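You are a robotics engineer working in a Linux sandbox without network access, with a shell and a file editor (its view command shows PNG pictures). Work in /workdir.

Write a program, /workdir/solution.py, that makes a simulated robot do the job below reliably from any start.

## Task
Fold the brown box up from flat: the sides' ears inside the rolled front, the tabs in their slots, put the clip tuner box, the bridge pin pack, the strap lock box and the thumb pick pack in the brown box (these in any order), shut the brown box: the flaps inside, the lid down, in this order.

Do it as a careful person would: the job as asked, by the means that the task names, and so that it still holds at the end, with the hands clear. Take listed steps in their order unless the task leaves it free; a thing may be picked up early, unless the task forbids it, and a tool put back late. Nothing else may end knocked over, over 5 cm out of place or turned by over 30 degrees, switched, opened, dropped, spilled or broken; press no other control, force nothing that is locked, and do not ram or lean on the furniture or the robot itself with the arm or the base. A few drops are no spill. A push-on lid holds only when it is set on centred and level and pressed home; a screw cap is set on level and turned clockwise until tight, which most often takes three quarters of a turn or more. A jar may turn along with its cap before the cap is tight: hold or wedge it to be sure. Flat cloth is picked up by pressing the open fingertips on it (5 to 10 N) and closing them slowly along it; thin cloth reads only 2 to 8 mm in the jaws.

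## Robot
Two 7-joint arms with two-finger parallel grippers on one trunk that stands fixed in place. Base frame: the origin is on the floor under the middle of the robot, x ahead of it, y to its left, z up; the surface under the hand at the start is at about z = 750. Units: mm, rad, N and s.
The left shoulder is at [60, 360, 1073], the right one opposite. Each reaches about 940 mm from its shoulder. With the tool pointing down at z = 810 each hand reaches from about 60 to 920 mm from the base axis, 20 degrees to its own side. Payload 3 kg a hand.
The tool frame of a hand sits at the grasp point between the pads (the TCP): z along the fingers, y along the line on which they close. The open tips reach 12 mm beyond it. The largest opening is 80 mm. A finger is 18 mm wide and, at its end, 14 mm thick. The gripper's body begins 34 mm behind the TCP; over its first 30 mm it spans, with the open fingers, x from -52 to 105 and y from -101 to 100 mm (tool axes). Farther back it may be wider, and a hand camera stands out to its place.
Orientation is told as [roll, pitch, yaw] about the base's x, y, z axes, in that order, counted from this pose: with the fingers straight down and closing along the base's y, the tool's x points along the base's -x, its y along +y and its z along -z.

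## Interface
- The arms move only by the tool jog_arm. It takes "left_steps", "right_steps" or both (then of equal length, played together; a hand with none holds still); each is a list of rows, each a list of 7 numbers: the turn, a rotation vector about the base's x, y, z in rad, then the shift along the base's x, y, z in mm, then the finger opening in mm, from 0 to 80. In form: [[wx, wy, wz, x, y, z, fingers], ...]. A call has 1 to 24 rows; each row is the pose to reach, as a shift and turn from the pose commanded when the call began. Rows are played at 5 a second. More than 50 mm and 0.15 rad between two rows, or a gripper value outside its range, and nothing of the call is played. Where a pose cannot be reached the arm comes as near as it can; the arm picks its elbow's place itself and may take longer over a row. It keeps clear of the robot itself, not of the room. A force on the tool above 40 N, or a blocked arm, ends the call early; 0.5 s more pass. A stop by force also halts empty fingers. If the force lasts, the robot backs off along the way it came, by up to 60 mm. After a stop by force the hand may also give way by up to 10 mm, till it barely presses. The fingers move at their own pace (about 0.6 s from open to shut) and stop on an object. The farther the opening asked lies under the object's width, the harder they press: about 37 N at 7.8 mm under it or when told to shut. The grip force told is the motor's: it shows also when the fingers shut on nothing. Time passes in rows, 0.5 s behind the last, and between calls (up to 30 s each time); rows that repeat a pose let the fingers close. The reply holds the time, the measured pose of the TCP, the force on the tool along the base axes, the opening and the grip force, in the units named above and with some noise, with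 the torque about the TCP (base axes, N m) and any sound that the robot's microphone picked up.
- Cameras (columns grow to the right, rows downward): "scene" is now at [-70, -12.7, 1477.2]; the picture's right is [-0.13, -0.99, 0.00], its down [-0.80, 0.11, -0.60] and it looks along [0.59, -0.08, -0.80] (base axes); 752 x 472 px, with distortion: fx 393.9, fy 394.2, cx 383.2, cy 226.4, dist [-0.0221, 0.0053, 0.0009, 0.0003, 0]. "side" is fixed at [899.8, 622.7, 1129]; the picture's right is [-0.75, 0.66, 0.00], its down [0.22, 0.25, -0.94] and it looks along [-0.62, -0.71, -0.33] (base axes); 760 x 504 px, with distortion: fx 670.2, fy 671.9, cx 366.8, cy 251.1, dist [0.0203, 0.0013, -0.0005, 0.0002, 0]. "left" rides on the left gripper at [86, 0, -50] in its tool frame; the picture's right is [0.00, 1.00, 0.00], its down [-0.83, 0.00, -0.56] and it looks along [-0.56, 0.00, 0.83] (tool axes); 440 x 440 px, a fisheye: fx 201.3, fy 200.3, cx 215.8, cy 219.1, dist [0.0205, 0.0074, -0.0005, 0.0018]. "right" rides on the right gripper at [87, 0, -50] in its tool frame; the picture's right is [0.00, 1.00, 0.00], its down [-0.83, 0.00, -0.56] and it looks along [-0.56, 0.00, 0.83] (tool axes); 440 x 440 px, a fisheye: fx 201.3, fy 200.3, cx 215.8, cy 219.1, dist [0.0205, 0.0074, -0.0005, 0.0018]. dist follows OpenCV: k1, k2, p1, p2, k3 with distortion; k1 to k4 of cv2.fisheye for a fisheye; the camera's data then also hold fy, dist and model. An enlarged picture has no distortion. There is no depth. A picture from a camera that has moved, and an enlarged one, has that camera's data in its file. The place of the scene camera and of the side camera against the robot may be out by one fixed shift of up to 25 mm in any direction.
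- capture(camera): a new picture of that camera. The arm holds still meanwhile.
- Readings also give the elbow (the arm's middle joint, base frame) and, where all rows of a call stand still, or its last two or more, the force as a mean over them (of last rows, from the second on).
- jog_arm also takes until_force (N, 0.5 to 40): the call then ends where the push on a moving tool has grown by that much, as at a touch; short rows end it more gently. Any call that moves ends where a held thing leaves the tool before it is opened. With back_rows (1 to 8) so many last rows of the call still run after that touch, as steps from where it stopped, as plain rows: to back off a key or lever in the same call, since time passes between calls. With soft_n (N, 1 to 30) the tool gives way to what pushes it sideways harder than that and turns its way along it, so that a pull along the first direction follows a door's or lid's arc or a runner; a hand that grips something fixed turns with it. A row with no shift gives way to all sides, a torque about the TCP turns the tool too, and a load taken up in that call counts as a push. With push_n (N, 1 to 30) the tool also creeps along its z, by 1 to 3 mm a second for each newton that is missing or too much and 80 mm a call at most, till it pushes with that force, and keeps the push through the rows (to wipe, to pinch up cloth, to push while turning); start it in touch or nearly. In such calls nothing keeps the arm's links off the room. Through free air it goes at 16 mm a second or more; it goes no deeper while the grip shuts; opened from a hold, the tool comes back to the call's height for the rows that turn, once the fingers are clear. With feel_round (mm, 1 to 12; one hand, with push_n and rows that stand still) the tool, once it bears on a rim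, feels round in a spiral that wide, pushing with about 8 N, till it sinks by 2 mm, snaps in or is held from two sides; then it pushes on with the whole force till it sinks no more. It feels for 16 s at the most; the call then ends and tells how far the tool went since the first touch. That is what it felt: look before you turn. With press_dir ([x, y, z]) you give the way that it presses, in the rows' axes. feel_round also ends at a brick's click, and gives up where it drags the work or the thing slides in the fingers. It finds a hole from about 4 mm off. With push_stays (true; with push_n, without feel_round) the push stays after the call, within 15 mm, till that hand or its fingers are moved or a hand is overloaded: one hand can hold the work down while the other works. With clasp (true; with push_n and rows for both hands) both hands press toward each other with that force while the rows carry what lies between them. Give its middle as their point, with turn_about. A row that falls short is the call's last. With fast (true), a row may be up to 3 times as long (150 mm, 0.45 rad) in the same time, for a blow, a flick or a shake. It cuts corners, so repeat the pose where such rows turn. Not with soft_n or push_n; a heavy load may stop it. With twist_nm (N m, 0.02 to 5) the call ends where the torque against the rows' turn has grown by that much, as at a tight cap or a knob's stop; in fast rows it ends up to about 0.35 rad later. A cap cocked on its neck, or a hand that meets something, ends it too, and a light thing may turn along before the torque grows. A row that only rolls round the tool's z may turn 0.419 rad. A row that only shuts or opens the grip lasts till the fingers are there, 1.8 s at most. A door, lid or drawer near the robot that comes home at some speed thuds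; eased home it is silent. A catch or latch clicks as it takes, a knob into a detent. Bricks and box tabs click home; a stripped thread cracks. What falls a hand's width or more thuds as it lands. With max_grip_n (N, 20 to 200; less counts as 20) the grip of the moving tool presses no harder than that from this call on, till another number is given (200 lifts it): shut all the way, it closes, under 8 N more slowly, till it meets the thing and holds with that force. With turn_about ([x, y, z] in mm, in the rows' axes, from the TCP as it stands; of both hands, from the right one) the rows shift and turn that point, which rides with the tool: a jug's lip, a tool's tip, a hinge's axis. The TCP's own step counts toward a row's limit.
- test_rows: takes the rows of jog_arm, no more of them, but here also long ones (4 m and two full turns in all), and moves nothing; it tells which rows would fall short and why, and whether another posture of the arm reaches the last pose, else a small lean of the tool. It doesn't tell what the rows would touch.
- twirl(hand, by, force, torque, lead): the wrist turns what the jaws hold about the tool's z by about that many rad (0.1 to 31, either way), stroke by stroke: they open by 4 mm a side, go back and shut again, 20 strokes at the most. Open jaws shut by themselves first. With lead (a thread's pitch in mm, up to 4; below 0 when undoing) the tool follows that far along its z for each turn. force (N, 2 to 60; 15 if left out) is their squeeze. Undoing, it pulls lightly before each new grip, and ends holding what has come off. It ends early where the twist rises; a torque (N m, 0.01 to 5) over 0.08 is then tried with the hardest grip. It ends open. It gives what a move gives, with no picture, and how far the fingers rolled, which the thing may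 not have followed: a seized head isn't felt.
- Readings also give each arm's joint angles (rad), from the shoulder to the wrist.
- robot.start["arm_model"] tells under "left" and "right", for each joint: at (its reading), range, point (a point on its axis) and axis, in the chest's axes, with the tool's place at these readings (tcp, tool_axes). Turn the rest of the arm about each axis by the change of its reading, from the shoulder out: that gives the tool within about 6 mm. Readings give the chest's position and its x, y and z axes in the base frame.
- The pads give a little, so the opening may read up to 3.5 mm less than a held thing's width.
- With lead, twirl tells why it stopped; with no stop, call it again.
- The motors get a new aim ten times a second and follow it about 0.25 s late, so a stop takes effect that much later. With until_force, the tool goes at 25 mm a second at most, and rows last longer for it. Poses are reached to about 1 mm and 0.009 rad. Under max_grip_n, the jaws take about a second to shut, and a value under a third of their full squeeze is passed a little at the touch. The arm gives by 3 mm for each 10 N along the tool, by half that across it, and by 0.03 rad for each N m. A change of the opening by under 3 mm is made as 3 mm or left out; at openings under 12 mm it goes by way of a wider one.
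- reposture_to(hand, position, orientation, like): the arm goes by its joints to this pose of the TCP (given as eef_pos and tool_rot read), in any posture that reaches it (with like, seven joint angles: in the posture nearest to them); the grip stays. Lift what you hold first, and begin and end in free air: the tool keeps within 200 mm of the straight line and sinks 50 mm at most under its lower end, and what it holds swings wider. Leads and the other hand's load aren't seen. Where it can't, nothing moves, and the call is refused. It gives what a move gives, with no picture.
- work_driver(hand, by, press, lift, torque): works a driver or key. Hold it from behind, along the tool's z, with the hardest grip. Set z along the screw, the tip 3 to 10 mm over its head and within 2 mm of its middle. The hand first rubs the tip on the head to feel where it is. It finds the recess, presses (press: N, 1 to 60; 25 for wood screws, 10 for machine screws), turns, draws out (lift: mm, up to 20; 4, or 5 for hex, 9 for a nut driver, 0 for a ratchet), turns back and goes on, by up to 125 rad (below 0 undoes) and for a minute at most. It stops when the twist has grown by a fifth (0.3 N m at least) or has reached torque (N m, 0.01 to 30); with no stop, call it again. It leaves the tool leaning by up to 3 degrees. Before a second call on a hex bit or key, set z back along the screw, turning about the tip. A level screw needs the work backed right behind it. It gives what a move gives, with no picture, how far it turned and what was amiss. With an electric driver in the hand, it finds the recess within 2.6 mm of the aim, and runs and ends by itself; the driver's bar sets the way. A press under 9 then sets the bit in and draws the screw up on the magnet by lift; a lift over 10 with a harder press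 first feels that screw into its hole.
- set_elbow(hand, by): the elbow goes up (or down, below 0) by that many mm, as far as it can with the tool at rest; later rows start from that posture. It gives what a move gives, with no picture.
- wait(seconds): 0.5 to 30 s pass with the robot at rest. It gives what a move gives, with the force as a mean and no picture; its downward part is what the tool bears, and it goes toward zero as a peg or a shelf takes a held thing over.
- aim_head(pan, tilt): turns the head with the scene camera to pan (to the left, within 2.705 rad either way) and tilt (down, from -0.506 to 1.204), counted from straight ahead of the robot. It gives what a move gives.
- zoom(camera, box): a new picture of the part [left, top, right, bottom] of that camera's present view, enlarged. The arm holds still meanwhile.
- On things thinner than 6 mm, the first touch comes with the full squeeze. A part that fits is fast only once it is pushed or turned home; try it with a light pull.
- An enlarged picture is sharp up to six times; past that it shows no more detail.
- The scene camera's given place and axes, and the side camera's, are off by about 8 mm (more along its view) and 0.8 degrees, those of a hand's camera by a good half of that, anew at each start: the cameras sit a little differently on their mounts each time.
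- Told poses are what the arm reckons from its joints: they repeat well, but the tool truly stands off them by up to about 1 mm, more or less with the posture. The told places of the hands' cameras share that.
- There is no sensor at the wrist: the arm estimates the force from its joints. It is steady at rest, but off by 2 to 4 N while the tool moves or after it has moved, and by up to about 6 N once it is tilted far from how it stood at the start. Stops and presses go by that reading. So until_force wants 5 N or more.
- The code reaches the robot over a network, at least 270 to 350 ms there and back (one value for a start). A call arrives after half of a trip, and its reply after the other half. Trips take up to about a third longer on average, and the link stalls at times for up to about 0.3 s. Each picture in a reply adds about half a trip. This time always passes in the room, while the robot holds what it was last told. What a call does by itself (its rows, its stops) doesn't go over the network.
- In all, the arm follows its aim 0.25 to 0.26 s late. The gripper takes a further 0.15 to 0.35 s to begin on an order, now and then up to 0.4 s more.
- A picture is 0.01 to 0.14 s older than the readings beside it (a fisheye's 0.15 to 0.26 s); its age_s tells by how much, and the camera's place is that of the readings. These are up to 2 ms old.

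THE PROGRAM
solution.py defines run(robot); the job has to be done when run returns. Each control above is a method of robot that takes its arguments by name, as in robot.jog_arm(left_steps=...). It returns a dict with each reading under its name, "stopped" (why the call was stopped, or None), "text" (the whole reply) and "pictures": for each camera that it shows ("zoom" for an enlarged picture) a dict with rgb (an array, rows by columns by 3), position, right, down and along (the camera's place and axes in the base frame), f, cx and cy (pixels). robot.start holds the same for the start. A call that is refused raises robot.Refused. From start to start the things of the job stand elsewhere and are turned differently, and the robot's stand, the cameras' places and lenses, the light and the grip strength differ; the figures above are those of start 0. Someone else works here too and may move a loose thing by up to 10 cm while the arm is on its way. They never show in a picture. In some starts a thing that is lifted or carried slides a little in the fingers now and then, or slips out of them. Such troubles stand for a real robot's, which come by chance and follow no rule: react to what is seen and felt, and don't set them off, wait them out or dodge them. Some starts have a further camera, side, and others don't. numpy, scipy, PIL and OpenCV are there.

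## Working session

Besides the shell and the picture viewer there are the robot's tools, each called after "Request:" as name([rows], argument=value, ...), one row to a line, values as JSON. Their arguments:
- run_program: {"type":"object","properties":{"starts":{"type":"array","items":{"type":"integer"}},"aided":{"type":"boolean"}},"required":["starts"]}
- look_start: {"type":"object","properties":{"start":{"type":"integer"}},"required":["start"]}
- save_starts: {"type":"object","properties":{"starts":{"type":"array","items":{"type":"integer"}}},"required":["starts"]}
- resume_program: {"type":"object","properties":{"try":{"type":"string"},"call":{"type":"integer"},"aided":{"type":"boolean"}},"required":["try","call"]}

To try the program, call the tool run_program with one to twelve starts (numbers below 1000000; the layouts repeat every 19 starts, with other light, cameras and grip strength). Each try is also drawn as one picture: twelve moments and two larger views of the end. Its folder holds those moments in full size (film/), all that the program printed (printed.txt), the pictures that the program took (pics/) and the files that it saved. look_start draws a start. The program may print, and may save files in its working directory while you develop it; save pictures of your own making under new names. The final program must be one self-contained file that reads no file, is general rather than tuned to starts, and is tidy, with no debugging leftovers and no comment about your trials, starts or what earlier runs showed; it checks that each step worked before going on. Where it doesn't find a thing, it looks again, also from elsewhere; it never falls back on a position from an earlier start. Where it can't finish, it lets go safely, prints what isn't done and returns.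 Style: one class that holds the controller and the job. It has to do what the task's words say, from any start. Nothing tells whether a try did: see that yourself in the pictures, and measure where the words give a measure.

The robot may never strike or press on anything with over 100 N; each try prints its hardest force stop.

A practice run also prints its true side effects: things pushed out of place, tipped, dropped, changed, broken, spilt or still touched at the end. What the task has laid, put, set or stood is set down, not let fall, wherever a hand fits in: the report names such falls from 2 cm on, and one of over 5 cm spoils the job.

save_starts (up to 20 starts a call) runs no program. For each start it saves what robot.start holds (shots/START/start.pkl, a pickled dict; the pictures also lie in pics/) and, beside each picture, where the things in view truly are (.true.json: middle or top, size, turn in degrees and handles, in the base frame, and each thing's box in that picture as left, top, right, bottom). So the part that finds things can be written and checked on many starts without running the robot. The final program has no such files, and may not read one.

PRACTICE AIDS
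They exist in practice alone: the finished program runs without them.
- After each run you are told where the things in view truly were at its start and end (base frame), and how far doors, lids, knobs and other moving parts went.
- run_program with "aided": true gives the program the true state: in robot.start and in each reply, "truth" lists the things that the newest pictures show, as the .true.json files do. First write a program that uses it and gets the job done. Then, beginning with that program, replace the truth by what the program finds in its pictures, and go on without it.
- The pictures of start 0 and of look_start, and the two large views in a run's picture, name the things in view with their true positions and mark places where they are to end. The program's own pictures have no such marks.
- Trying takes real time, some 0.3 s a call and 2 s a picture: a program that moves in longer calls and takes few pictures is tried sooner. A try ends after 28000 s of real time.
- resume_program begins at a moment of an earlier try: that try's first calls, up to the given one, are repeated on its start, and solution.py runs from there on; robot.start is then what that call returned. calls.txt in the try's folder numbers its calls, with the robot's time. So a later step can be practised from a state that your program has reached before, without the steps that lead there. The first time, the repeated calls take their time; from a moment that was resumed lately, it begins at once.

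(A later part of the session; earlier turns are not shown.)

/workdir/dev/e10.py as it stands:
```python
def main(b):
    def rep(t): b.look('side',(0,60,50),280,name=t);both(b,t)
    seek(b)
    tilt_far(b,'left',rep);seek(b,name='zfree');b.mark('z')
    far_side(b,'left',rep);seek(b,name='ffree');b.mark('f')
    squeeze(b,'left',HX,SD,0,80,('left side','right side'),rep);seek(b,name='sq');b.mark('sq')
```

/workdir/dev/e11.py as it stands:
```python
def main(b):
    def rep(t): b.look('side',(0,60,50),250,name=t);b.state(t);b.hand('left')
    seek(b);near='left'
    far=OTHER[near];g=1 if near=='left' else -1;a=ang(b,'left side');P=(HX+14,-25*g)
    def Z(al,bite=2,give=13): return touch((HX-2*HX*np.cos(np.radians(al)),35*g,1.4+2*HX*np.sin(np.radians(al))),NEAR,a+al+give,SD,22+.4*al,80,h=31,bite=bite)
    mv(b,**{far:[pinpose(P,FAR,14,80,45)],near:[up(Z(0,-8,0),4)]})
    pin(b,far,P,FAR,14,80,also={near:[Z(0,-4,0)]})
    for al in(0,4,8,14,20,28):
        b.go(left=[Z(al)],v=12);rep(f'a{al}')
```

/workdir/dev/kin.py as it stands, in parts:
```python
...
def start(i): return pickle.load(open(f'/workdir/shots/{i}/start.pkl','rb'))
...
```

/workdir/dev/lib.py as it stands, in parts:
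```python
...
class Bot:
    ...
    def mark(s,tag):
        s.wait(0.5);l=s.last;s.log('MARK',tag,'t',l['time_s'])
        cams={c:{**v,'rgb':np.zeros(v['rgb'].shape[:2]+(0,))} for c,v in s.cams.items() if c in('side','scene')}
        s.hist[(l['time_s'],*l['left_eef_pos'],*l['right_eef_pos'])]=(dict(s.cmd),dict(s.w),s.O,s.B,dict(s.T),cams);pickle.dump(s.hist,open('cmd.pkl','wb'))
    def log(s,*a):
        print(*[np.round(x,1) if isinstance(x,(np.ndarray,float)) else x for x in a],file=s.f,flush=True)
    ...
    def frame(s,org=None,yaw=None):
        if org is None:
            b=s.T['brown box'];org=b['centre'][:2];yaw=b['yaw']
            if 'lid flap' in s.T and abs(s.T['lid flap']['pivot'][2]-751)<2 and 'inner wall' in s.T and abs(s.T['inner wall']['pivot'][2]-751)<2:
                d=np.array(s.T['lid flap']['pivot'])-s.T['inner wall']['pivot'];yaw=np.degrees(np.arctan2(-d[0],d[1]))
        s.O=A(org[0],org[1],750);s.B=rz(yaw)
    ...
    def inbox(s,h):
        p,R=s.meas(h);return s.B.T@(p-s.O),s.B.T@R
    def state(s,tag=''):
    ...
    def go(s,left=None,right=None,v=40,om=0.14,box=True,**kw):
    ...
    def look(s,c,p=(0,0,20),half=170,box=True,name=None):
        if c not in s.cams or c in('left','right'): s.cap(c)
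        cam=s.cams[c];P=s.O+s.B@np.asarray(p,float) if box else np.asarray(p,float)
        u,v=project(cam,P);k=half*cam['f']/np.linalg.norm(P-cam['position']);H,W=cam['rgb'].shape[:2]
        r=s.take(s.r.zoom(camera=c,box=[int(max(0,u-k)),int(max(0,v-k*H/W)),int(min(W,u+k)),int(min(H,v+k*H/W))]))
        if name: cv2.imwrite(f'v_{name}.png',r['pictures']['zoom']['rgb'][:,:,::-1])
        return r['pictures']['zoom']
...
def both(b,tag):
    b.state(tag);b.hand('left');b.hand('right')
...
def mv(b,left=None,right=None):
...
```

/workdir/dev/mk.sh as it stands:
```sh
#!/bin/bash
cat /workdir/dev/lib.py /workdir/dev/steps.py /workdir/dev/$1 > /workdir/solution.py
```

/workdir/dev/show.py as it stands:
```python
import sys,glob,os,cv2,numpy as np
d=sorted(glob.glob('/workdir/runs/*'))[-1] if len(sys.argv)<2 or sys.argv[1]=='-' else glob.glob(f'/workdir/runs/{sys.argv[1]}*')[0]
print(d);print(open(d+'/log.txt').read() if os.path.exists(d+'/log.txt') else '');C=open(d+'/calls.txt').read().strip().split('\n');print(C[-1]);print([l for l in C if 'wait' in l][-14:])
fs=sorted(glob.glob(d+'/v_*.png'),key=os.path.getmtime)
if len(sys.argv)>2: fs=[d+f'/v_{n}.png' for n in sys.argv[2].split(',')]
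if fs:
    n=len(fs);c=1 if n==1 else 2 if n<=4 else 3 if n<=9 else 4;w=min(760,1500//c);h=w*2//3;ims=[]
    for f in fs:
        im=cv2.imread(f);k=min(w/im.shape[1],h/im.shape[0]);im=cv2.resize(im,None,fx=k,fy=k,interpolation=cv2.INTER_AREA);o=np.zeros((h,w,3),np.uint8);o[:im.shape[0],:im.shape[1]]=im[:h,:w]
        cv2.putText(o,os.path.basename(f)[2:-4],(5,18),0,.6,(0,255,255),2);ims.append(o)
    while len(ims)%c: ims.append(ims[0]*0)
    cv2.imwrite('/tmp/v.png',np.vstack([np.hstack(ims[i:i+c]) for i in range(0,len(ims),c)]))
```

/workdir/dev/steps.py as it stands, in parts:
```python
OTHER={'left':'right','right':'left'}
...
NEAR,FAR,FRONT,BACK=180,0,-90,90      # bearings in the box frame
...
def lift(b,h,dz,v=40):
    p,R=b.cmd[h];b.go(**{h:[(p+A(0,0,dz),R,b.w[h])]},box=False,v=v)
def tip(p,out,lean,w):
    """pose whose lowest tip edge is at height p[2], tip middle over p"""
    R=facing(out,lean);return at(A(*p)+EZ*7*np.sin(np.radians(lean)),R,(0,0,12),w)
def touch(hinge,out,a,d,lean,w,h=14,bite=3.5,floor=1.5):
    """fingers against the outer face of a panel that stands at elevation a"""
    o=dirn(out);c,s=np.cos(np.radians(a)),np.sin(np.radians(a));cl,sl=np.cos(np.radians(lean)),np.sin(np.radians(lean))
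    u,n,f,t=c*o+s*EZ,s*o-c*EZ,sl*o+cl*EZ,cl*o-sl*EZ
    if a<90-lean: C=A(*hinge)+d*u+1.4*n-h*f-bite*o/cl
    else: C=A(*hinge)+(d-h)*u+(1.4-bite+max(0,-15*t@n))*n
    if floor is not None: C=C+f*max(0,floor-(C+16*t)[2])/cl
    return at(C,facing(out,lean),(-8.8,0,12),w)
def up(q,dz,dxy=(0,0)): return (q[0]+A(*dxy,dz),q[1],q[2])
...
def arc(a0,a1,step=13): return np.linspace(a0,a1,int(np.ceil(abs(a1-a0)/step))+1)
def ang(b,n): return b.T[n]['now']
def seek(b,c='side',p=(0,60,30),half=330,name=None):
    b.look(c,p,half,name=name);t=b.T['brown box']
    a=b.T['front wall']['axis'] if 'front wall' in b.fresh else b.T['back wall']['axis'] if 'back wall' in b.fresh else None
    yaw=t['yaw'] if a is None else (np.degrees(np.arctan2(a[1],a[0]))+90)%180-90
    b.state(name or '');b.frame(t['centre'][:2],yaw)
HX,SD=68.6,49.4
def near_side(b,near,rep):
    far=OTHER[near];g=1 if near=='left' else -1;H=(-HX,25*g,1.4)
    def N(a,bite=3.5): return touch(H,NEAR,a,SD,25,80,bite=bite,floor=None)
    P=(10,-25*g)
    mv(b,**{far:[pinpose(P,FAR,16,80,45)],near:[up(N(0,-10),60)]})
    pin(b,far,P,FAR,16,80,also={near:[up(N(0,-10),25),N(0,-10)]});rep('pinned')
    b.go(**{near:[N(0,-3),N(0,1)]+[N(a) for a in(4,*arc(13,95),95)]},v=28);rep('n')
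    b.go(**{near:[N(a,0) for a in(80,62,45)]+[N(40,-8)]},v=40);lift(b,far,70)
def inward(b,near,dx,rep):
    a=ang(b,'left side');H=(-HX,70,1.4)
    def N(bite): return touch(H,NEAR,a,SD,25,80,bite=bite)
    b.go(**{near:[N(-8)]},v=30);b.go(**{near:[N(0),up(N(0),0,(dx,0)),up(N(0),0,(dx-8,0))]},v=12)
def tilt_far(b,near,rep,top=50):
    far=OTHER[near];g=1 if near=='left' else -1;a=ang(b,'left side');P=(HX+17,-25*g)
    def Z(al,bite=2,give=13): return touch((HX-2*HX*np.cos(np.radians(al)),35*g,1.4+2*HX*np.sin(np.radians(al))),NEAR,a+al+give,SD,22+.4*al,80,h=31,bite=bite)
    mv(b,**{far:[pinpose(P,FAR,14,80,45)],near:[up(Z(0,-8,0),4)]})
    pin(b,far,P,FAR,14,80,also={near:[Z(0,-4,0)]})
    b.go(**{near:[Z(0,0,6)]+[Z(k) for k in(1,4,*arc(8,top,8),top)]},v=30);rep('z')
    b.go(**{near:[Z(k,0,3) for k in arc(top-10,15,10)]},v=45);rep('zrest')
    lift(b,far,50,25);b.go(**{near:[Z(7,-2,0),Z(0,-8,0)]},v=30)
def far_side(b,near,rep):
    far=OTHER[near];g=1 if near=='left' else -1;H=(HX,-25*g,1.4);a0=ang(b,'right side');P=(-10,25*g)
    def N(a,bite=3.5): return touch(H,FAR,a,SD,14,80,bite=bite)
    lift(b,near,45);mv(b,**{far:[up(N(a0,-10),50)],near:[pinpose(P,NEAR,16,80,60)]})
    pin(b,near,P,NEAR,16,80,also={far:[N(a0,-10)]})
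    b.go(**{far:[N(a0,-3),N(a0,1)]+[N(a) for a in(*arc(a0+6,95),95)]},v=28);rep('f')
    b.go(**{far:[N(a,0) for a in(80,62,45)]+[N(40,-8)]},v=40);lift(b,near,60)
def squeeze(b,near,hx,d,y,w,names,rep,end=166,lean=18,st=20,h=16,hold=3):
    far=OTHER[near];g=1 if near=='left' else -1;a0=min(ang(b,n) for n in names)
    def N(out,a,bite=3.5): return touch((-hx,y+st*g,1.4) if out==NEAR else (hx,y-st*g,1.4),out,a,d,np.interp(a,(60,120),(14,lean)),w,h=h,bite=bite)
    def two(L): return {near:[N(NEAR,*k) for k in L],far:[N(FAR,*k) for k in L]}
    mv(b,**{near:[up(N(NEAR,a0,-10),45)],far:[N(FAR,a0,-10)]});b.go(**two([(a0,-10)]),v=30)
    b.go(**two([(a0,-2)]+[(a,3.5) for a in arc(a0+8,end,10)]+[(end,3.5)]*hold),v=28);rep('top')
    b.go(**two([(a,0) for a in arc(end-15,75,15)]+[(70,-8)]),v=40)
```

Request:
resume_program(try="034_start0", call=21, aided=true)

```text
start 0: the program ran to its end; ended at 47 s after 15 calls; force stops 0; side effects: order box right side is still touched; picture: runs/036_start0/film.png
truly, at the start (base frame, mm): brown box middle [470.0, -182.0, 751.0], turned 3.0 degrees; clip tuner box middle [413.0, -466.0, 759.0], turned -106.0 degrees; brown box inside top [470.0, -181.0, 753.0], turned 3.0 degrees; bridge pin pack middle [383.0, 216.0, 758.0], turned -86.0 degrees; strap lock box middle [568.0, -462.0, 759.0], turned 48.0 degrees; thumb pick pack middle [511.0, 246.0, 758.0], turned -52.0 degrees; brown box inner wall middle [480.0, -355.0, 751.0], turned to 0.0 degrees (shut 90.0, open 0.0); brown box wall top middle [478.0, -327.0, 751.0], turned to -0.0 degrees (shut 90.0, open 0.0); brown box right front ear middle [571.0, -294.0, 751.0], turned to -0.0 degrees (shut 90.0, open 0.0); brown box front wall middle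 [477.0, -299.0, 751.0], turned to -0.0 degrees (shut 90.0, open 0.0); cross screwdriver middle [645.0, 120.0, 765.0], turned -97.0 degrees; brown box left front ear middle [383.0, -305.0, 751.0], turned to -0.0 degrees (shut 90.0, open 0.0); largest hex key middle [727.0, 130.0, 765.0], turned to -0.0 degrees (shut 0.0, open 180.0); microfibre cloth middle [737.0, -402.0, 753.0], its own corners [[602.0, -290.0, 753.0], [623.0, -528.0, 754.0], [864.0, -509.0, 753.0], [843.0, -271.0, 753.0]], 100% lying open; second hex key middle [733.0, 136.0, 765.0], turned to -0.0 degrees (shut 0.0, open 180.0); third hex key middle [737.0, 141.0, 765.0], turned to -0.0 degrees (shut 0.0, open 180.0)
truly, at the end (base frame, mm): brown box middle [453.0, -183.0, 753.0], turned 1.0 degrees; clip tuner box middle [413.0, -466.0, 759.0], turned -106.0 degrees; brown box inside top [453.0, -181.0, 754.0], turned 1.0 degrees; bridge pin pack middle [383.0, 216.0, 758.0], turned -86.0 degrees; strap lock box middle [568.0, -462.0, 759.0], turned 48.0 degrees; thumb pick pack middle [511.0, 246.0, 758.0], turned -52.0 degrees; brown box right side middle [547.0, -182.0, 751.0], turned to 0.9 degrees (shut 90.0, open 0.0); brown box left side middle [367.0, -184.0, 772.0], turned to 46.5 degrees (shut 90.0, open 0.0); brown box right front ear middle [548.0, -299.0, 752.0], turned to 0.2 degrees (shut 90.0, open 0.0); marker pen middle [635.0, -160.0, 759.0], turned -99.0 degrees; brown box left back ear middle [366.0, -67.0, 772.0], turned to -0.6 degrees (shut 90.0, open 0.0); brown box front wall middle [454.0, -299.0, 753.0], turned to 0.6 degrees (shut 90.0, open 0.0); brown box back wall middle [452.0, -66.0, 753.0], turned to -0.0 degrees (shut 90.0, open 0.0); brown box right back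 ear middle [546.0, -65.0, 752.0], turned to 0.1 degrees (shut 90.0, open 0.0); brown box wall top middle [454.0, -328.0, 753.0], turned to 0.0 degrees (shut 90.0, open 0.0); brown box left front ear middle [368.0, -301.0, 772.0], turned to 0.0 degrees (shut 90.0, open 0.0)
truly, parts that move: brown box inner wall turns from 90 (shut) to 0 (open) degrees: 0 at the start, 0 to 0 on the way, 0 at the end; brown box wall top turns from 90 (shut) to 0 (open) degrees: -0 at the start, -0 to -0 on the way, 0 at the end; brown box right front ear turns from 90 (shut) to 0 (open) degrees: -0 at the start, -0 to 0.2 on the way, 0.2 at the end; brown box front wall turns from 90 (shut) to 0 (open) degrees: -0 at the start, -0 to 0.9 on the way, 0.6 at the end; brown box left front ear turns from 90 (shut) to 0 (open) degrees: -0 at the start, -0 to -0 on the way, 0 at the end; largest hex key turns from 0 (shut) to 180 (open) degrees: -0 at the start, -0 to -0 on the way, -0 at the end; second hex key turns from 0 (shut) to 180 (open) degrees: -0 at the start, -0 to -0 on the way, -0 at the end; third hex key turns from 0 (shut) to 180 (open) degrees: -0 at the start, -0 to -0 on the way, -0 at the end
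```

```bash
cd /workdir/dev; python3 show.py
```

```text
/workdir/runs/036_start0
resumed uns/034_start0/cmd.pkl 32.6
  S  lbaea=1 lsi=46 lfrea=0 bawa=0 frwa=-0 wato=0 rsi=0 lliwi=0 inwa=0 rfrea=0 box[0. 0. 1.] y1.0 t0
  S a0 rsi=-0 lsi=63 lbaea=1 rfrea=0 frwa=0 bawa=0 rbaea=0 wato=0 lfrea=0 box[ 1. -0.  2.] y1.0 t0
  H  left [-94.5  34.7  22.8] w 80.0 F [-2.2 -2.3  0.7] q56 [-0.368, 0.258]
  S a4 rsi=4 lsi=62 lbaea=1 rfrea=0 frwa=0 bawa=2 rbaea=0 wato=0 lfrea=0 box[ 1. -0.  6.] y1.0 t4
  H  left [-90.4  34.2  34.3] w 80.0 F [-1.1 -1.2 -0.4] q56 [-0.389, 0.271]
  S a8 rsi=8 lsi=60 lbaea=1 rfrea=0 frwa=1 bawa=3 rbaea=0 wato=0 lfrea=0 box[ 2. -0. 12.] y1.0 t9
  H  left [-87.4  34.7  44.9] w 80.0 F [-1.8 -1.  -1.6] q56 [-0.412, 0.272]
  S a14 rsi=14 lsi=60 lbaea=1 rfrea=0 frwa=1 bawa=3 rbaea=0 wato=0 lfrea=0 box[ 3. -0. 18.] y1.0 t14
  H  left [-83.7  34.2  59.3] w 80.0 F [-4.6 -0.3 -0.3] q56 [-0.443, 0.29]
  S a20 rsi=18 lsi=63 lbaea=1 rfrea=0 frwa=1 bawa=3 rbaea=0 wato=0 lfrea=0 box[ 6. -0. 24.] y1.0 t19
  H  left [-78.4  35.2  73.1] w 80.0 F [-4.4 -0.8  0.5] q56 [-0.485, 0.297]
  S a28 rsi=1 lsi=46 rfrea=0 lbaea=-1 frwa=1 bawa=-0 rbaea=0 wato=0 lfrea=0 box[ 2. -0.  3.] y1.0 t1
  H  left [-65.7  35.2  90.4] w 80.0 F [ 1.1 -1.   0.1] q56 [-0.529, 0.309]

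36 46.9 s zoom
['8 15.2 s wait', '21 32.6 s wait']
```

View /tmp/v.png

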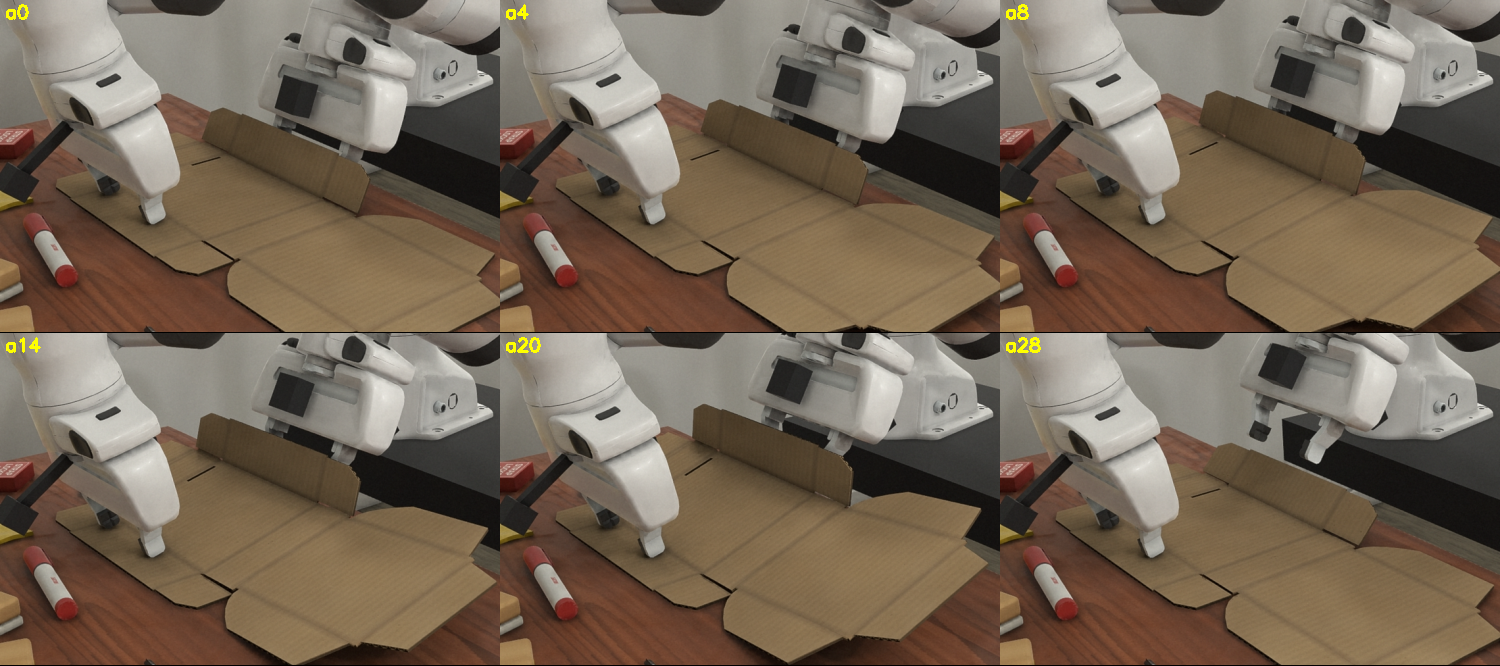

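```bash
cd /workdir/dev; python3 - <<'EOF'
s=open('steps.py').read()
s=s.replace("def Z(al,bite=2,give=13)","def Z(al,bite=2,give=10)").replace("22+.4*al,80,h=31,","25+.35*al,80,h=40,").replace("P=(HX+17,-25*g)","P=(HX+14,-25*g)")
s=s.replace("{near:[Z(0,0,6)]+[Z(k) for k in(1,4,*arc(8,top,8),top)]}","{near:[Z(0,0,6),Z(0,3,22),Z(3,3,18)]+[Z(k) for k in(*arc(8,top,8),top)]}")
open('steps.py','w').write(s)
EOF
./mk.sh e10.py
```

```text
(no output)
```

Request:
resume_program(try="034_start0", call=21, aided=true)

```text
start 0: the program ran to its end; ended at 66 s after 24 calls; force stops 1, the hardest at 40 N; side effects: order box right side is still touched; order box left side is still touched; picture: runs/037_start0/film.png
truly, at the start (base frame, mm): brown box middle [470.0, -182.0, 751.0], turned 3.0 degrees; clip tuner box middle [413.0, -466.0, 759.0], turned -106.0 degrees; brown box inside top [470.0, -181.0, 753.0], turned 3.0 degrees; bridge pin pack middle [383.0, 216.0, 758.0], turned -86.0 degrees; strap lock box middle [568.0, -462.0, 759.0], turned 48.0 degrees; thumb pick pack middle [511.0, 246.0, 758.0], turned -52.0 degrees; brown box inner wall middle [480.0, -355.0, 751.0], turned to 0.0 degrees (shut 90.0, open 0.0); brown box wall top middle [478.0, -327.0, 751.0], turned to -0.0 degrees (shut 90.0, open 0.0); brown box right front ear middle [571.0, -294.0, 751.0], turned to -0.0 degrees (shut 90.0, open 0.0); brown box front wall middle [477.0, -299.0, 751.0], turned to -0.0 degrees (shut 90.0, open 0.0); cross screwdriver middle [645.0, 120.0, 765.0], turned -97.0 degrees; brown box left front ear middle [383.0, -305.0, 751.0], turned to -0.0 degrees (shut 90.0, open 0.0); largest hex key middle [727.0, 130.0, 765.0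], turned to -0.0 degrees (shut 0.0, open 180.0); microfibre cloth middle [737.0, -402.0, 753.0], its own corners [[602.0, -290.0, 753.0], [623.0, -528.0, 754.0], [864.0, -509.0, 753.0], [843.0, -271.0, 753.0]], 100% lying open; second hex key middle [733.0, 136.0, 765.0], turned to -0.0 degrees (shut 0.0, open 180.0); third hex key middle [737.0, 141.0, 765.0], turned to -0.0 degrees (shut 0.0, open 180.0)
truly, at the end (base frame, mm): brown box middle [469.0, -186.0, 781.0], turned -1.0 degrees; clip tuner box middle [413.0, -466.0, 759.0], turned -106.0 degrees; brown box inside top [469.0, -185.0, 783.0], turned -1.0 degrees; bridge pin pack middle [383.0, 216.0, 758.0], turned -86.0 degrees; strap lock box middle [568.0, -462.0, 759.0], turned 48.0 degrees; thumb pick pack middle [511.0, 246.0, 758.0], turned -52.0 degrees; brown box right side middle [544.0, -188.0, 807.0], turned to 76.1 degrees (shut 90.0, open 0.0); brown box left side middle [398.0, -186.0, 806.0], turned to 85.2 degrees (shut 90.0, open 0.0); brown box right front ear middle [542.0, -305.0, 806.0], turned to 0.3 degrees (shut 90.0, open 0.0); marker pen middle [635.0, -160.0, 759.0], turned -99.0 degrees; brown box left back ear middle [399.0, -69.0, 807.0], turned to 0.5 degrees (shut 90.0, open 0.0); brown box back wall middle [471.0, -70.0, 783.0], turned to 1.5 degrees (shut 90.0, open 0.0); brown box front wall middle [467.0, -303.0, 781.0], turned to 0.2 degrees (shut 90.0, open 0.0); brown box right back ear middle [545.0, -71.0, 808.0], turned to 0.1 degrees (shut 90.0, open 0.0); brown box left front ear middle [396.0, -303.0, 805.0], turned to 0.0 degrees (shut 90.0, open 0.0); brown box wall top middle [467.0, -332.0, 780.0], turned to 0.0 degrees (shut 90.0, open 0.0)
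truly, parts that move: brown box inner wall turns from 90 (shut) to 0 (open) degrees: 0 at the start, 0 to 0 on the way, 0 at the end; brown box wall top turns from 90 (shut) to 0 (open) degrees: -0 at the start, -0 to -0 on the way, 0 at the end; brown box right front ear turns from 90 (shut) to 0 (open) degrees: -0 at the start, -0 to 0.3 on the way, 0.3 at the end; brown box front wall turns from 90 (shut) to 0 (open) degrees: -0 at the start, -0 to 2 on the way, 0.2 at the end; brown box left front ear turns from 90 (shut) to 0 (open) degrees: -0 at the start, -0 to -0 on the way, 0 at the end; largest hex key turns from 0 (shut) to 180 (open) degrees: -0 at the start, -0 to -0 on the way, -0 at the end; second hex key turns from 0 (shut) to 180 (open) degrees: -0 at the start, -0 to -0 on the way, -0 at the end; third hex key turns from 0 (shut) to 180 (open) degrees: -0 at the start, -0 to -0 on the way, -0 at the end
```

```bash
cd /workdir/dev; python3 show.py
```

```text
/workdir/runs/037_start0
resumed uns/034_start0/cmd.pkl 32.6
  S  lbaea=1 lsi=46 lfrea=0 bawa=0 frwa=-0 wato=0 rsi=0 lliwi=0 inwa=0 rfrea=0 box[0. 0. 1.] y1.0 t0
  S z rsi=49 lsi=54 lbaea=1 rfrea=0 frwa=0 bawa=19 wato=0 rbaea=0 lfrea=0 box[26. -1. 55.] y1.0 t50
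  H  left [-33.1  33.6 120.2] w 80.0 F [-3.7 -0.8  0.7] q56 [-0.604, 0.295]
  H  right [ 86.9 -24.7  17.2] w 80.0 F [-1.7  0.8 16.9] q56 [-0.276, 0.675]
  S zrest rsi=16 lsi=47 lbaea=1 rfrea=0 bawa=5 frwa=2 rbaea=0 wato=0 lfrea=0 box[ 4. -0. 20.] y1.0 t16
  H  left [-82.5  35.   51. ] w 80.0 F [-0.5 -3.   0.8] q56 [-0.457, 0.271]
  H  right [ 86.9 -24.7  16.9] w 80.0 F [-1.5  1.2 15.6] q56 [-0.276, 0.675]
  S zfree lsi=46 rsi=17 lbaea=1 rfrea=0 frwa=1 wato=0 rbaea=0 bawa=2 lfrea=0 box[23. -0.  1.] y1.0 t0
MARK z t 47.1
  S f rsi=97 lsi=46 bawa=2 rfrea=0 lbaea=1 rbaea=0 frwa=1 wato=0 lfrea=0 box[-1. -1.  1.] y1.0 t0
  H  left [-14.9  22.9  17.1] w 80.0 F [-3.5 -0.1 12.5] q56 [-0.171, 0.377]
  H  right [ 75.9 -24.2  46.9] w 80.0 F [ 5.  -1.6  0.1] q56 [-0.241, 0.745]
  S ffree rsi=50 lsi=46 rfrea=0 bawa=2 lbaea=1 rbaea=0 frwa=1 lfrea=0 box[-1. -1.  1.] y1.0 t0
MARK f t 60.2
  ! stopped in row 11 (left hand): the force on the tool passed its limit at 40 N (the readings are from after the 
  S ABORT rsi=76 lsi=85 rfrea=0 lbaea=0 bawa=2 frwa=0 rbaea=0 lfrea=0 wato=0 box[-4. -2. 31.] y-1.0 t1
  H  left [-84.2  16.6  35.1] w 80.0 F [-2.2 -2.2  1.4] q56 [-0.239, 0.367]
  H  right [ 78.9 -22.9  45.1] w 80.0 F [ 4.2 -1.2 -0.1] q56 [-0.216, 0.789]

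45 66.0 s zoom
['8 15.2 s wait', '21 32.6 s wait', '32 47.1 s wait', '41 60.2 s wait']
```

View /tmp/v.png

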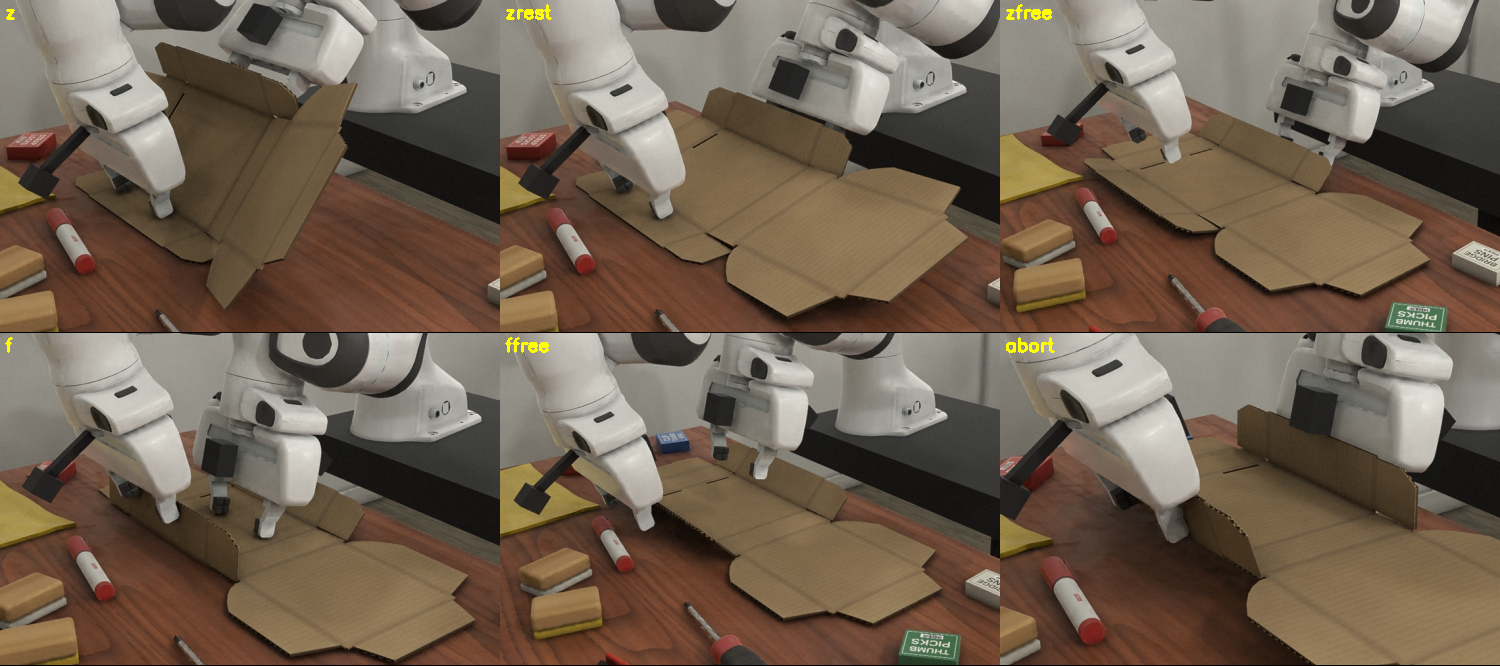

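```bash
cd /workdir/dev; python3 - <<'EOF'
s=open('steps.py').read()
s=s.replace("""    b.go(**{near:[Z(k,0,3) for k in arc(top-10,15,10)]},v=45);rep('zrest')
    lift(b,far,50,25);b.go(**{near:[Z(7,-2,0),Z(0,-8,0)]},v=30)""","""    b.go(**{near:[Z(k,0,3) for k in arc(top-10,15,10)]+[Z(10,-15,0),Z(0,-22,0)]},v=45);rep('zrest')
    lift(b,far,50,15)""")
a=s.index('def squeeze')
s=s[:a]+'''def squeeze(b,near,hx,d,y,w,names,rep,end=166,lean=18,st=20,r=28,hold=3):
    far=OTHER[near];g=1 if near=='left' else -1;a0=min(ang(b,n) for n in names)
    def N(out,a,bite=3.5):
        h=min(d-r,d*np.sin(np.radians(min(a,90)))-r+np.interp(a,(45,90),(5,0)))
        return touch((-hx,y+st*g,1.4) if out==NEAR else (hx,y-st*g,1.4),out,a,d,np.interp(a,(90,135),(8,lean)),w,h=h,bite=bite)
    def two(L): return {near:[N(NEAR,*k) for k in L],far:[N(FAR,*k) for k in L]}
    mv(b,**{near:[up(N(NEAR,a0,-10),45)],far:[N(FAR,a0,-10)]});b.go(**two([(a0,-10)]),v=30)
    b.go(**two([(a0,-2)]+[(a,4.5) for a in arc(a0+8,end,10)]+[(end,4.5)]*hold),v=28);rep('top')
    b.go(**two([(a,0) for a in arc(end-15,75,15)]+[(70,-8)]),v=40)
def names(b):
    b.look('scene',(0,60,30),400);b.state('scene')
'''
open('steps.py','w').write(s)
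EOF
cat > e10.py <<'EOF'
def main(b):
    def rep(t): b.look('side',(0,60,50),280,name=t);both(b,t)
    seek(b)
    squeeze(b,'left',HX,SD,0,80,('left side','right side'),rep);seek(b,name='sq');b.mark('sq');seek(b,p=(0,240,10),half=200,name='lid')
EOF
./mk.sh e10.py
```

```text
(no output)
```

Request:
resume_program(try="037_start0", call=41, aided=true)

```text
start 0: the program ran to its end; ended at 66 s after 5 calls; force stops 0; side effects: order box right side is still touched; order box left side is still touched; picture: runs/038_start0/film.png
truly, at the start (base frame, mm): brown box middle [470.0, -182.0, 751.0], turned 3.0 degrees; clip tuner box middle [413.0, -466.0, 759.0], turned -106.0 degrees; brown box inside top [470.0, -181.0, 753.0], turned 3.0 degrees; bridge pin pack middle [383.0, 216.0, 758.0], turned -86.0 degrees; strap lock box middle [568.0, -462.0, 759.0], turned 48.0 degrees; thumb pick pack middle [511.0, 246.0, 758.0], turned -52.0 degrees; brown box inner wall middle [480.0, -355.0, 751.0], turned to 0.0 degrees (shut 90.0, open 0.0); brown box wall top middle [478.0, -327.0, 751.0], turned to -0.0 degrees (shut 90.0, open 0.0); brown box right front ear middle [571.0, -294.0, 751.0], turned to -0.0 degrees (shut 90.0, open 0.0); brown box front wall middle [477.0, -299.0, 751.0], turned to -0.0 degrees (shut 90.0, open 0.0); cross screwdriver middle [645.0, 120.0, 765.0], turned -97.0 degrees; brown box left front ear middle [383.0, -305.0, 751.0], turned to -0.0 degrees (shut 90.0, open 0.0); largest hex key middle [727.0, 130.0, 765.0], turned to -0.0 degrees (shut 0.0, open 180.0); microfibre cloth middle [737.0, -402.0, 753.0], its own corners [[602.0, -290.0, 753.0], [623.0, -528.0, 754.0], [864.0, -509.0, 753.0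], [843.0, -271.0, 753.0]], 100% lying open; second hex key middle [733.0, 136.0, 765.0], turned to -0.0 degrees (shut 0.0, open 180.0); third hex key middle [737.0, 141.0, 765.0], turned to -0.0 degrees (shut 0.0, open 180.0)
truly, at the end (base frame, mm): brown box middle [472.0, -184.0, 754.0], turned 1.0 degrees; clip tuner box middle [413.0, -466.0, 759.0], turned -106.0 degrees; brown box inside top [472.0, -183.0, 756.0], turned 1.0 degrees; bridge pin pack middle [383.0, 216.0, 758.0], turned -86.0 degrees; strap lock box middle [568.0, -462.0, 759.0], turned 48.0 degrees; thumb pick pack middle [511.0, 246.0, 758.0], turned -52.0 degrees; brown box left side middle [402.0, -185.0, 782.0], turned to 84.6 degrees (shut 90.0, open 0.0); brown box right side middle [539.0, -184.0, 777.0], turned to 98.2 degrees (shut 90.0, open 0.0); brown box left back ear middle [401.0, -69.0, 782.0], turned to 1.2 degrees (shut 90.0, open 0.0); marker pen middle [635.0, -160.0, 759.0], turned -99.0 degrees; brown box right front ear middle [540.0, -301.0, 776.0], turned to 0.3 degrees (shut 90.0, open 0.0); brown box front wall middle [474.0, -301.0, 754.0], turned to 0.4 degrees (shut 90.0, open 0.0); brown box back wall middle [471.0, -68.0, 755.0], turned to 1.9 degrees (shut 90.0, open 0.0); brown box right back ear middle [537.0, -67.0, 776.0], turned to 0.0 degrees (shut 90.0, open 0.0); brown box left front ear middle [403.0, -303.0, 782.0], turned to 0.0 degrees (shut 90.0, open 0.0); brown box wall top middle [474.0, -330.0, 755.0], turned to 0.0 degrees (shut 90.0, open 0.0)
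truly, parts that move: brown box inner wall turns from 90 (shut) to 0 (open) degrees: 0 at the start, 0 to 0 on the way, 0 at the end; brown box wall top turns from 90 (shut) to 0 (open) degrees: -0 at the start, -0 to -0 on the way, 0 at the end; brown box right front ear turns from 90 (shut) to 0 (open) degrees: -0 at the start, -0 to 0.3 on the way, 0.3 at the end; brown box front wall turns from 90 (shut) to 0 (open) degrees: -0 at the start, -0 to 2 on the way, 0.4 at the end; brown box left front ear turns from 90 (shut) to 0 (open) degrees: -0 at the start, -0 to -0 on the way, 0 at the end; largest hex key turns from 0 (shut) to 180 (open) degrees: -0 at the start, -0 to -0 on the way, -0 at the end; second hex key turns from 0 (shut) to 180 (open) degrees: -0 at the start, -0 to -0 on the way, -0 at the end; third hex key turns from 0 (shut) to 180 (open) degrees: -0 at the start, -0 to -0 on the way, -0 at the end
```

```bash
cd /workdir/dev; python3 show.py
```

```text
/workdir/runs/038_start0
resumed uns/037_start0/cmd.pkl 60.2
  S  rsi=50 lsi=46 rfrea=0 bawa=2 lbaea=1 rbaea=0 frwa=1 lfrea=0 box[0. 0. 1.] y1.0 t0
  !  ['left hand out of reach, approached as far as the arm can: row 6 (row 6: the arm would meet the other arm; short by 5.0 mm and 0.0 rad)']
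  S ABORT lsi=85 rsi=98 lbaea=1 rfrea=0 frwa=0 bawa=2 rbaea=0 lfrea=0 wato=0 box[-1.  0.  4.] y1.0 t2
  H  left [-82.7  19.4  39.6] w 80.0 F [-4.7 -2.3 -0.7] q56 [-0.084, 0.469]
  H  right [ 77.2 -20.4  40.9] w 80.0 F [ 6.2 -0.7  0.9] q56 [-0.302, 0.599]

46 65.5 s zoom
['8 15.2 s wait', '21 32.6 s wait', '32 47.1 s wait', '41 60.2 s wait']
```

View /tmp/v.png

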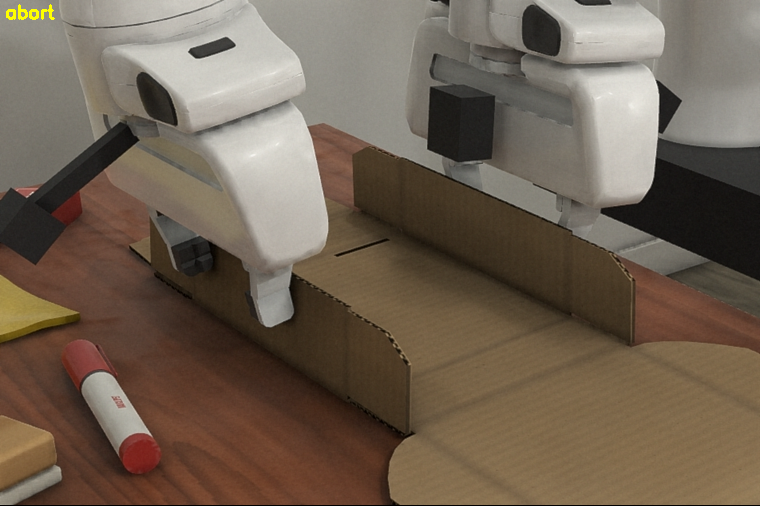

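```bash
cd /workdir/dev; cat >> steps.py <<'EOF'
def slide(b,org,yaw):
    pts={'right':(65.5+15.3,-149.5-8.8,FRONT),'left':(56+15.3,334,BACK)}
    def q(h,d,z): x,y,o=pts[h];return tip((x+d,y-d*(h=='right'),z),o,0,0)
    mv(b,**{h:[q(h,8,60)] for h in pts});b.go(**{h:[q(h,8,15),q(h,8,4),q(h,8,-.8),q(h,8,-.8)] for h in pts},v=25)
    z={h:b.inbox(h)[0][2]-12+.9 for h in pts};b.log(z)
    b.go(**{h:[q(h,8,z[h]+1),q(h,8,z[h]),q(h,0,z[h])] for h in pts},v=5)
    b.frame(org,yaw);b.go(**{h:[q(h,0,z[h])] for h in pts},v=10,om=.05)
    b.go(**{h:[q(h,6,z[h]+3),q(h,6,60)] for h in pts},v=30)
EOF
sed -i 's/arc(13,95),95)\]},v=28);rep(.n.)/arc(13,88),88)]},v=28);rep("n")/' steps.py
cat > e10.py <<'EOF'
def main(b):
    def rep(t): b.look('side',(0,60,50),280,name=t);both(b,t)
    b.frame((470,-182),3.4);b.cams['side']=b.r.start['pictures']['side']
    slide(b,(297+96,-172),0);seek(b,name='slid');b.mark('slid')
    near='right'
    near_side(b,near,rep);seek(b)
    inward(b,near,45,rep);seek(b);b.mark('in')
    tilt_far(b,near,rep);seek(b,name='zfree');b.mark('z')
    far_side(b,near,rep);seek(b);b.mark('f')
    squeeze(b,near,HX,SD,0,80,('left side','right side'),rep);seek(b,name='sq');b.mark('sq');seek(b,p=(0,240,10),half=200,name='lid')
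EOF
./mk.sh e10.py
```

```text
(no output)
```

Request:
run_program(starts=[0], aided=true)

```text
start 0: the program ran to its end; ended at 16 s after 9 calls; force stops 0; side effects: none; picture: runs/039_start0/film.png
truly, at the start (base frame, mm): brown box middle [470.0, -182.0, 751.0], turned 3.0 degrees; clip tuner box middle [413.0, -466.0, 759.0], turned -106.0 degrees; brown box inside top [470.0, -181.0, 753.0], turned 3.0 degrees; bridge pin pack middle [383.0, 216.0, 758.0], turned -86.0 degrees; strap lock box middle [568.0, -462.0, 759.0], turned 48.0 degrees; thumb pick pack middle [511.0, 246.0, 758.0], turned -52.0 degrees; brown box inner wall middle [480.0, -355.0, 751.0], turned to 0.0 degrees (shut 90.0, open 0.0); brown box wall top middle [478.0, -327.0, 751.0], turned to -0.0 degrees (shut 90.0, open 0.0); brown box right front ear middle [571.0, -294.0, 751.0], turned to -0.0 degrees (shut 90.0, open 0.0); brown box front wall middle [477.0, -299.0, 751.0], turned to -0.0 degrees (shut 90.0, open 0.0); cross screwdriver middle [645.0, 120.0, 765.0], turned -97.0 degrees; brown box left front ear middle [383.0, -305.0, 751.0], turned to -0.0 degrees (shut 90.0, open 0.0); largest hex key middle [727.0, 130.0, 765.0], turned to -0.0 degrees (shut 0.0, open 180.0); microfibre cloth middle [737.0, -402.0, 753.0], its own corners [[602.0, -290.0, 753.0], [623.0, -528.0, 754.0], [864.0, -509.0, 753.0], [843.0, -271.0, 753.0]], 100% lying open; second hex key middle [733.0, 136.0, 765.0], turned to -0.0 degrees (shut 0.0, open 180.0); third hex key middle [737.0, 141.0, 765.0], turned to -0.0 degrees (shut 0.0, open 180.0)
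truly, at the end (base frame, mm): brown box middle [394.0, -173.0, 752.0], turned 0.0 degrees; clip tuner box middle [413.0, -466.0, 759.0], turned -106.0 degrees; brown box inside top [394.0, -171.0, 753.0], turned 0.0 degrees; bridge pin pack middle [383.0, 216.0, 758.0], turned -86.0 degrees; strap lock box middle [568.0, -462.0, 759.0], turned 48.0 degrees; thumb pick pack middle [511.0, 246.0, 758.0], turned -52.0 degrees; brown box left front ear middle [299.0, -290.0, 752.0], turned to 0.0 degrees (shut 90.0, open 0.0); brown box left side middle [300.0, -172.0, 752.0], turned to -0.0 degrees (shut 90.0, open 0.0); brown box right side middle [488.0, -173.0, 752.0], turned to 0.0 degrees (shut 90.0, open 0.0); brown box back wall middle [395.0, -56.0, 751.0], turned to 0.0 degrees (shut 90.0, open 0.0); brown box front wall middle [393.0, -290.0, 752.0], turned to -0.0 degrees (shut 90.0, open 0.0); brown box wall top middle [393.0, -318.0, 751.0], turned to 0.0 degrees (shut 90.0, open 0.0); brown box right back ear middle [489.0, -57.0, 752.0], turned to 0.0 degrees (shut 90.0, open 0.0); brown box inner wall middle [393.0, -346.0, 752.0], turned to 0.1 degrees (shut 90.0, open 0.0); brown box left back ear middle [301.0, -56.0, 752.0], turned to 0.0 degrees (shut 90.0, open 0.0); brown box right front ear middle [487.0, -291.0, 752.0], turned to 0.2 degrees (shut 90.0, open 0.0)
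truly, parts that move: brown box inner wall turns from 90 (shut) to 0 (open) degrees: 0 at the start, 0 to 0.1 on the way, 0.1 at the end; brown box wall top turns from 90 (shut) to 0 (open) degrees: -0 at the start, -0 to -0 on the way, 0 at the end; brown box right front ear turns from 90 (shut) to 0 (open) degrees: -0 at the start, -0 to 0.2 on the way, 0.2 at the end; brown box front wall turns from 90 (shut) to 0 (open) degrees: -0 at the start, -0 to -0 on the way, -0 at the end; brown box left front ear turns from 90 (shut) to 0 (open) degrees: -0 at the start, -0 to -0 on the way, 0 at the end; largest hex key turns from 0 (shut) to 180 (open) degrees: -0 at the start, -0 to -0 on the way, -0 at the end; second hex key turns from 0 (shut) to 180 (open) degrees: -0 at the start, -0 to -0 on the way, -0 at the end; third hex key turns from 0 (shut) to 180 (open) degrees: -0 at the start, -0 to -0 on the way, -0 at the end
```

```bash
cd /workdir/dev; python3 show.py
```

```text
/workdir/runs/039_start0
{'right': np.float64(1.1999999999999544), 'left': np.float64(1.5000000000000226)}
  S slid rfrea=0 lifl=0 inwa=0 wato=0 frwa=-0 rliwi=0 li=0 rsi=0 lfrea=0 box[ 1. -1.  2.] y0.0 t0
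MARK slid t 11.4
  !  ["right hand out of reach, approached as far as the arm can: row 5 (row 5: the arm would meet the robot's body; short by 22.0 mm and 0.14 rad)"]
  S ABORT lfrea=0 lsi=-0 rsi=0 bawa=0 frwa=-0 wato=0 rbaea=0 inwa=0 lbaea=0 rfrea=0 box[0. 0. 2.] y0.0 t0
  H  left [14.2 24.5 58.8] w 80.0 F [ 0.4 -1.7 -0.1] q56 [-0.386, 0.909]
  H  right [-80.6 -60.3  58.7] w 80.0 F [ 1.6 -1.1  0.6] q56 [-2.136, 0.267]

9 15.9 s zoom
['7 11.4 s wait']
```

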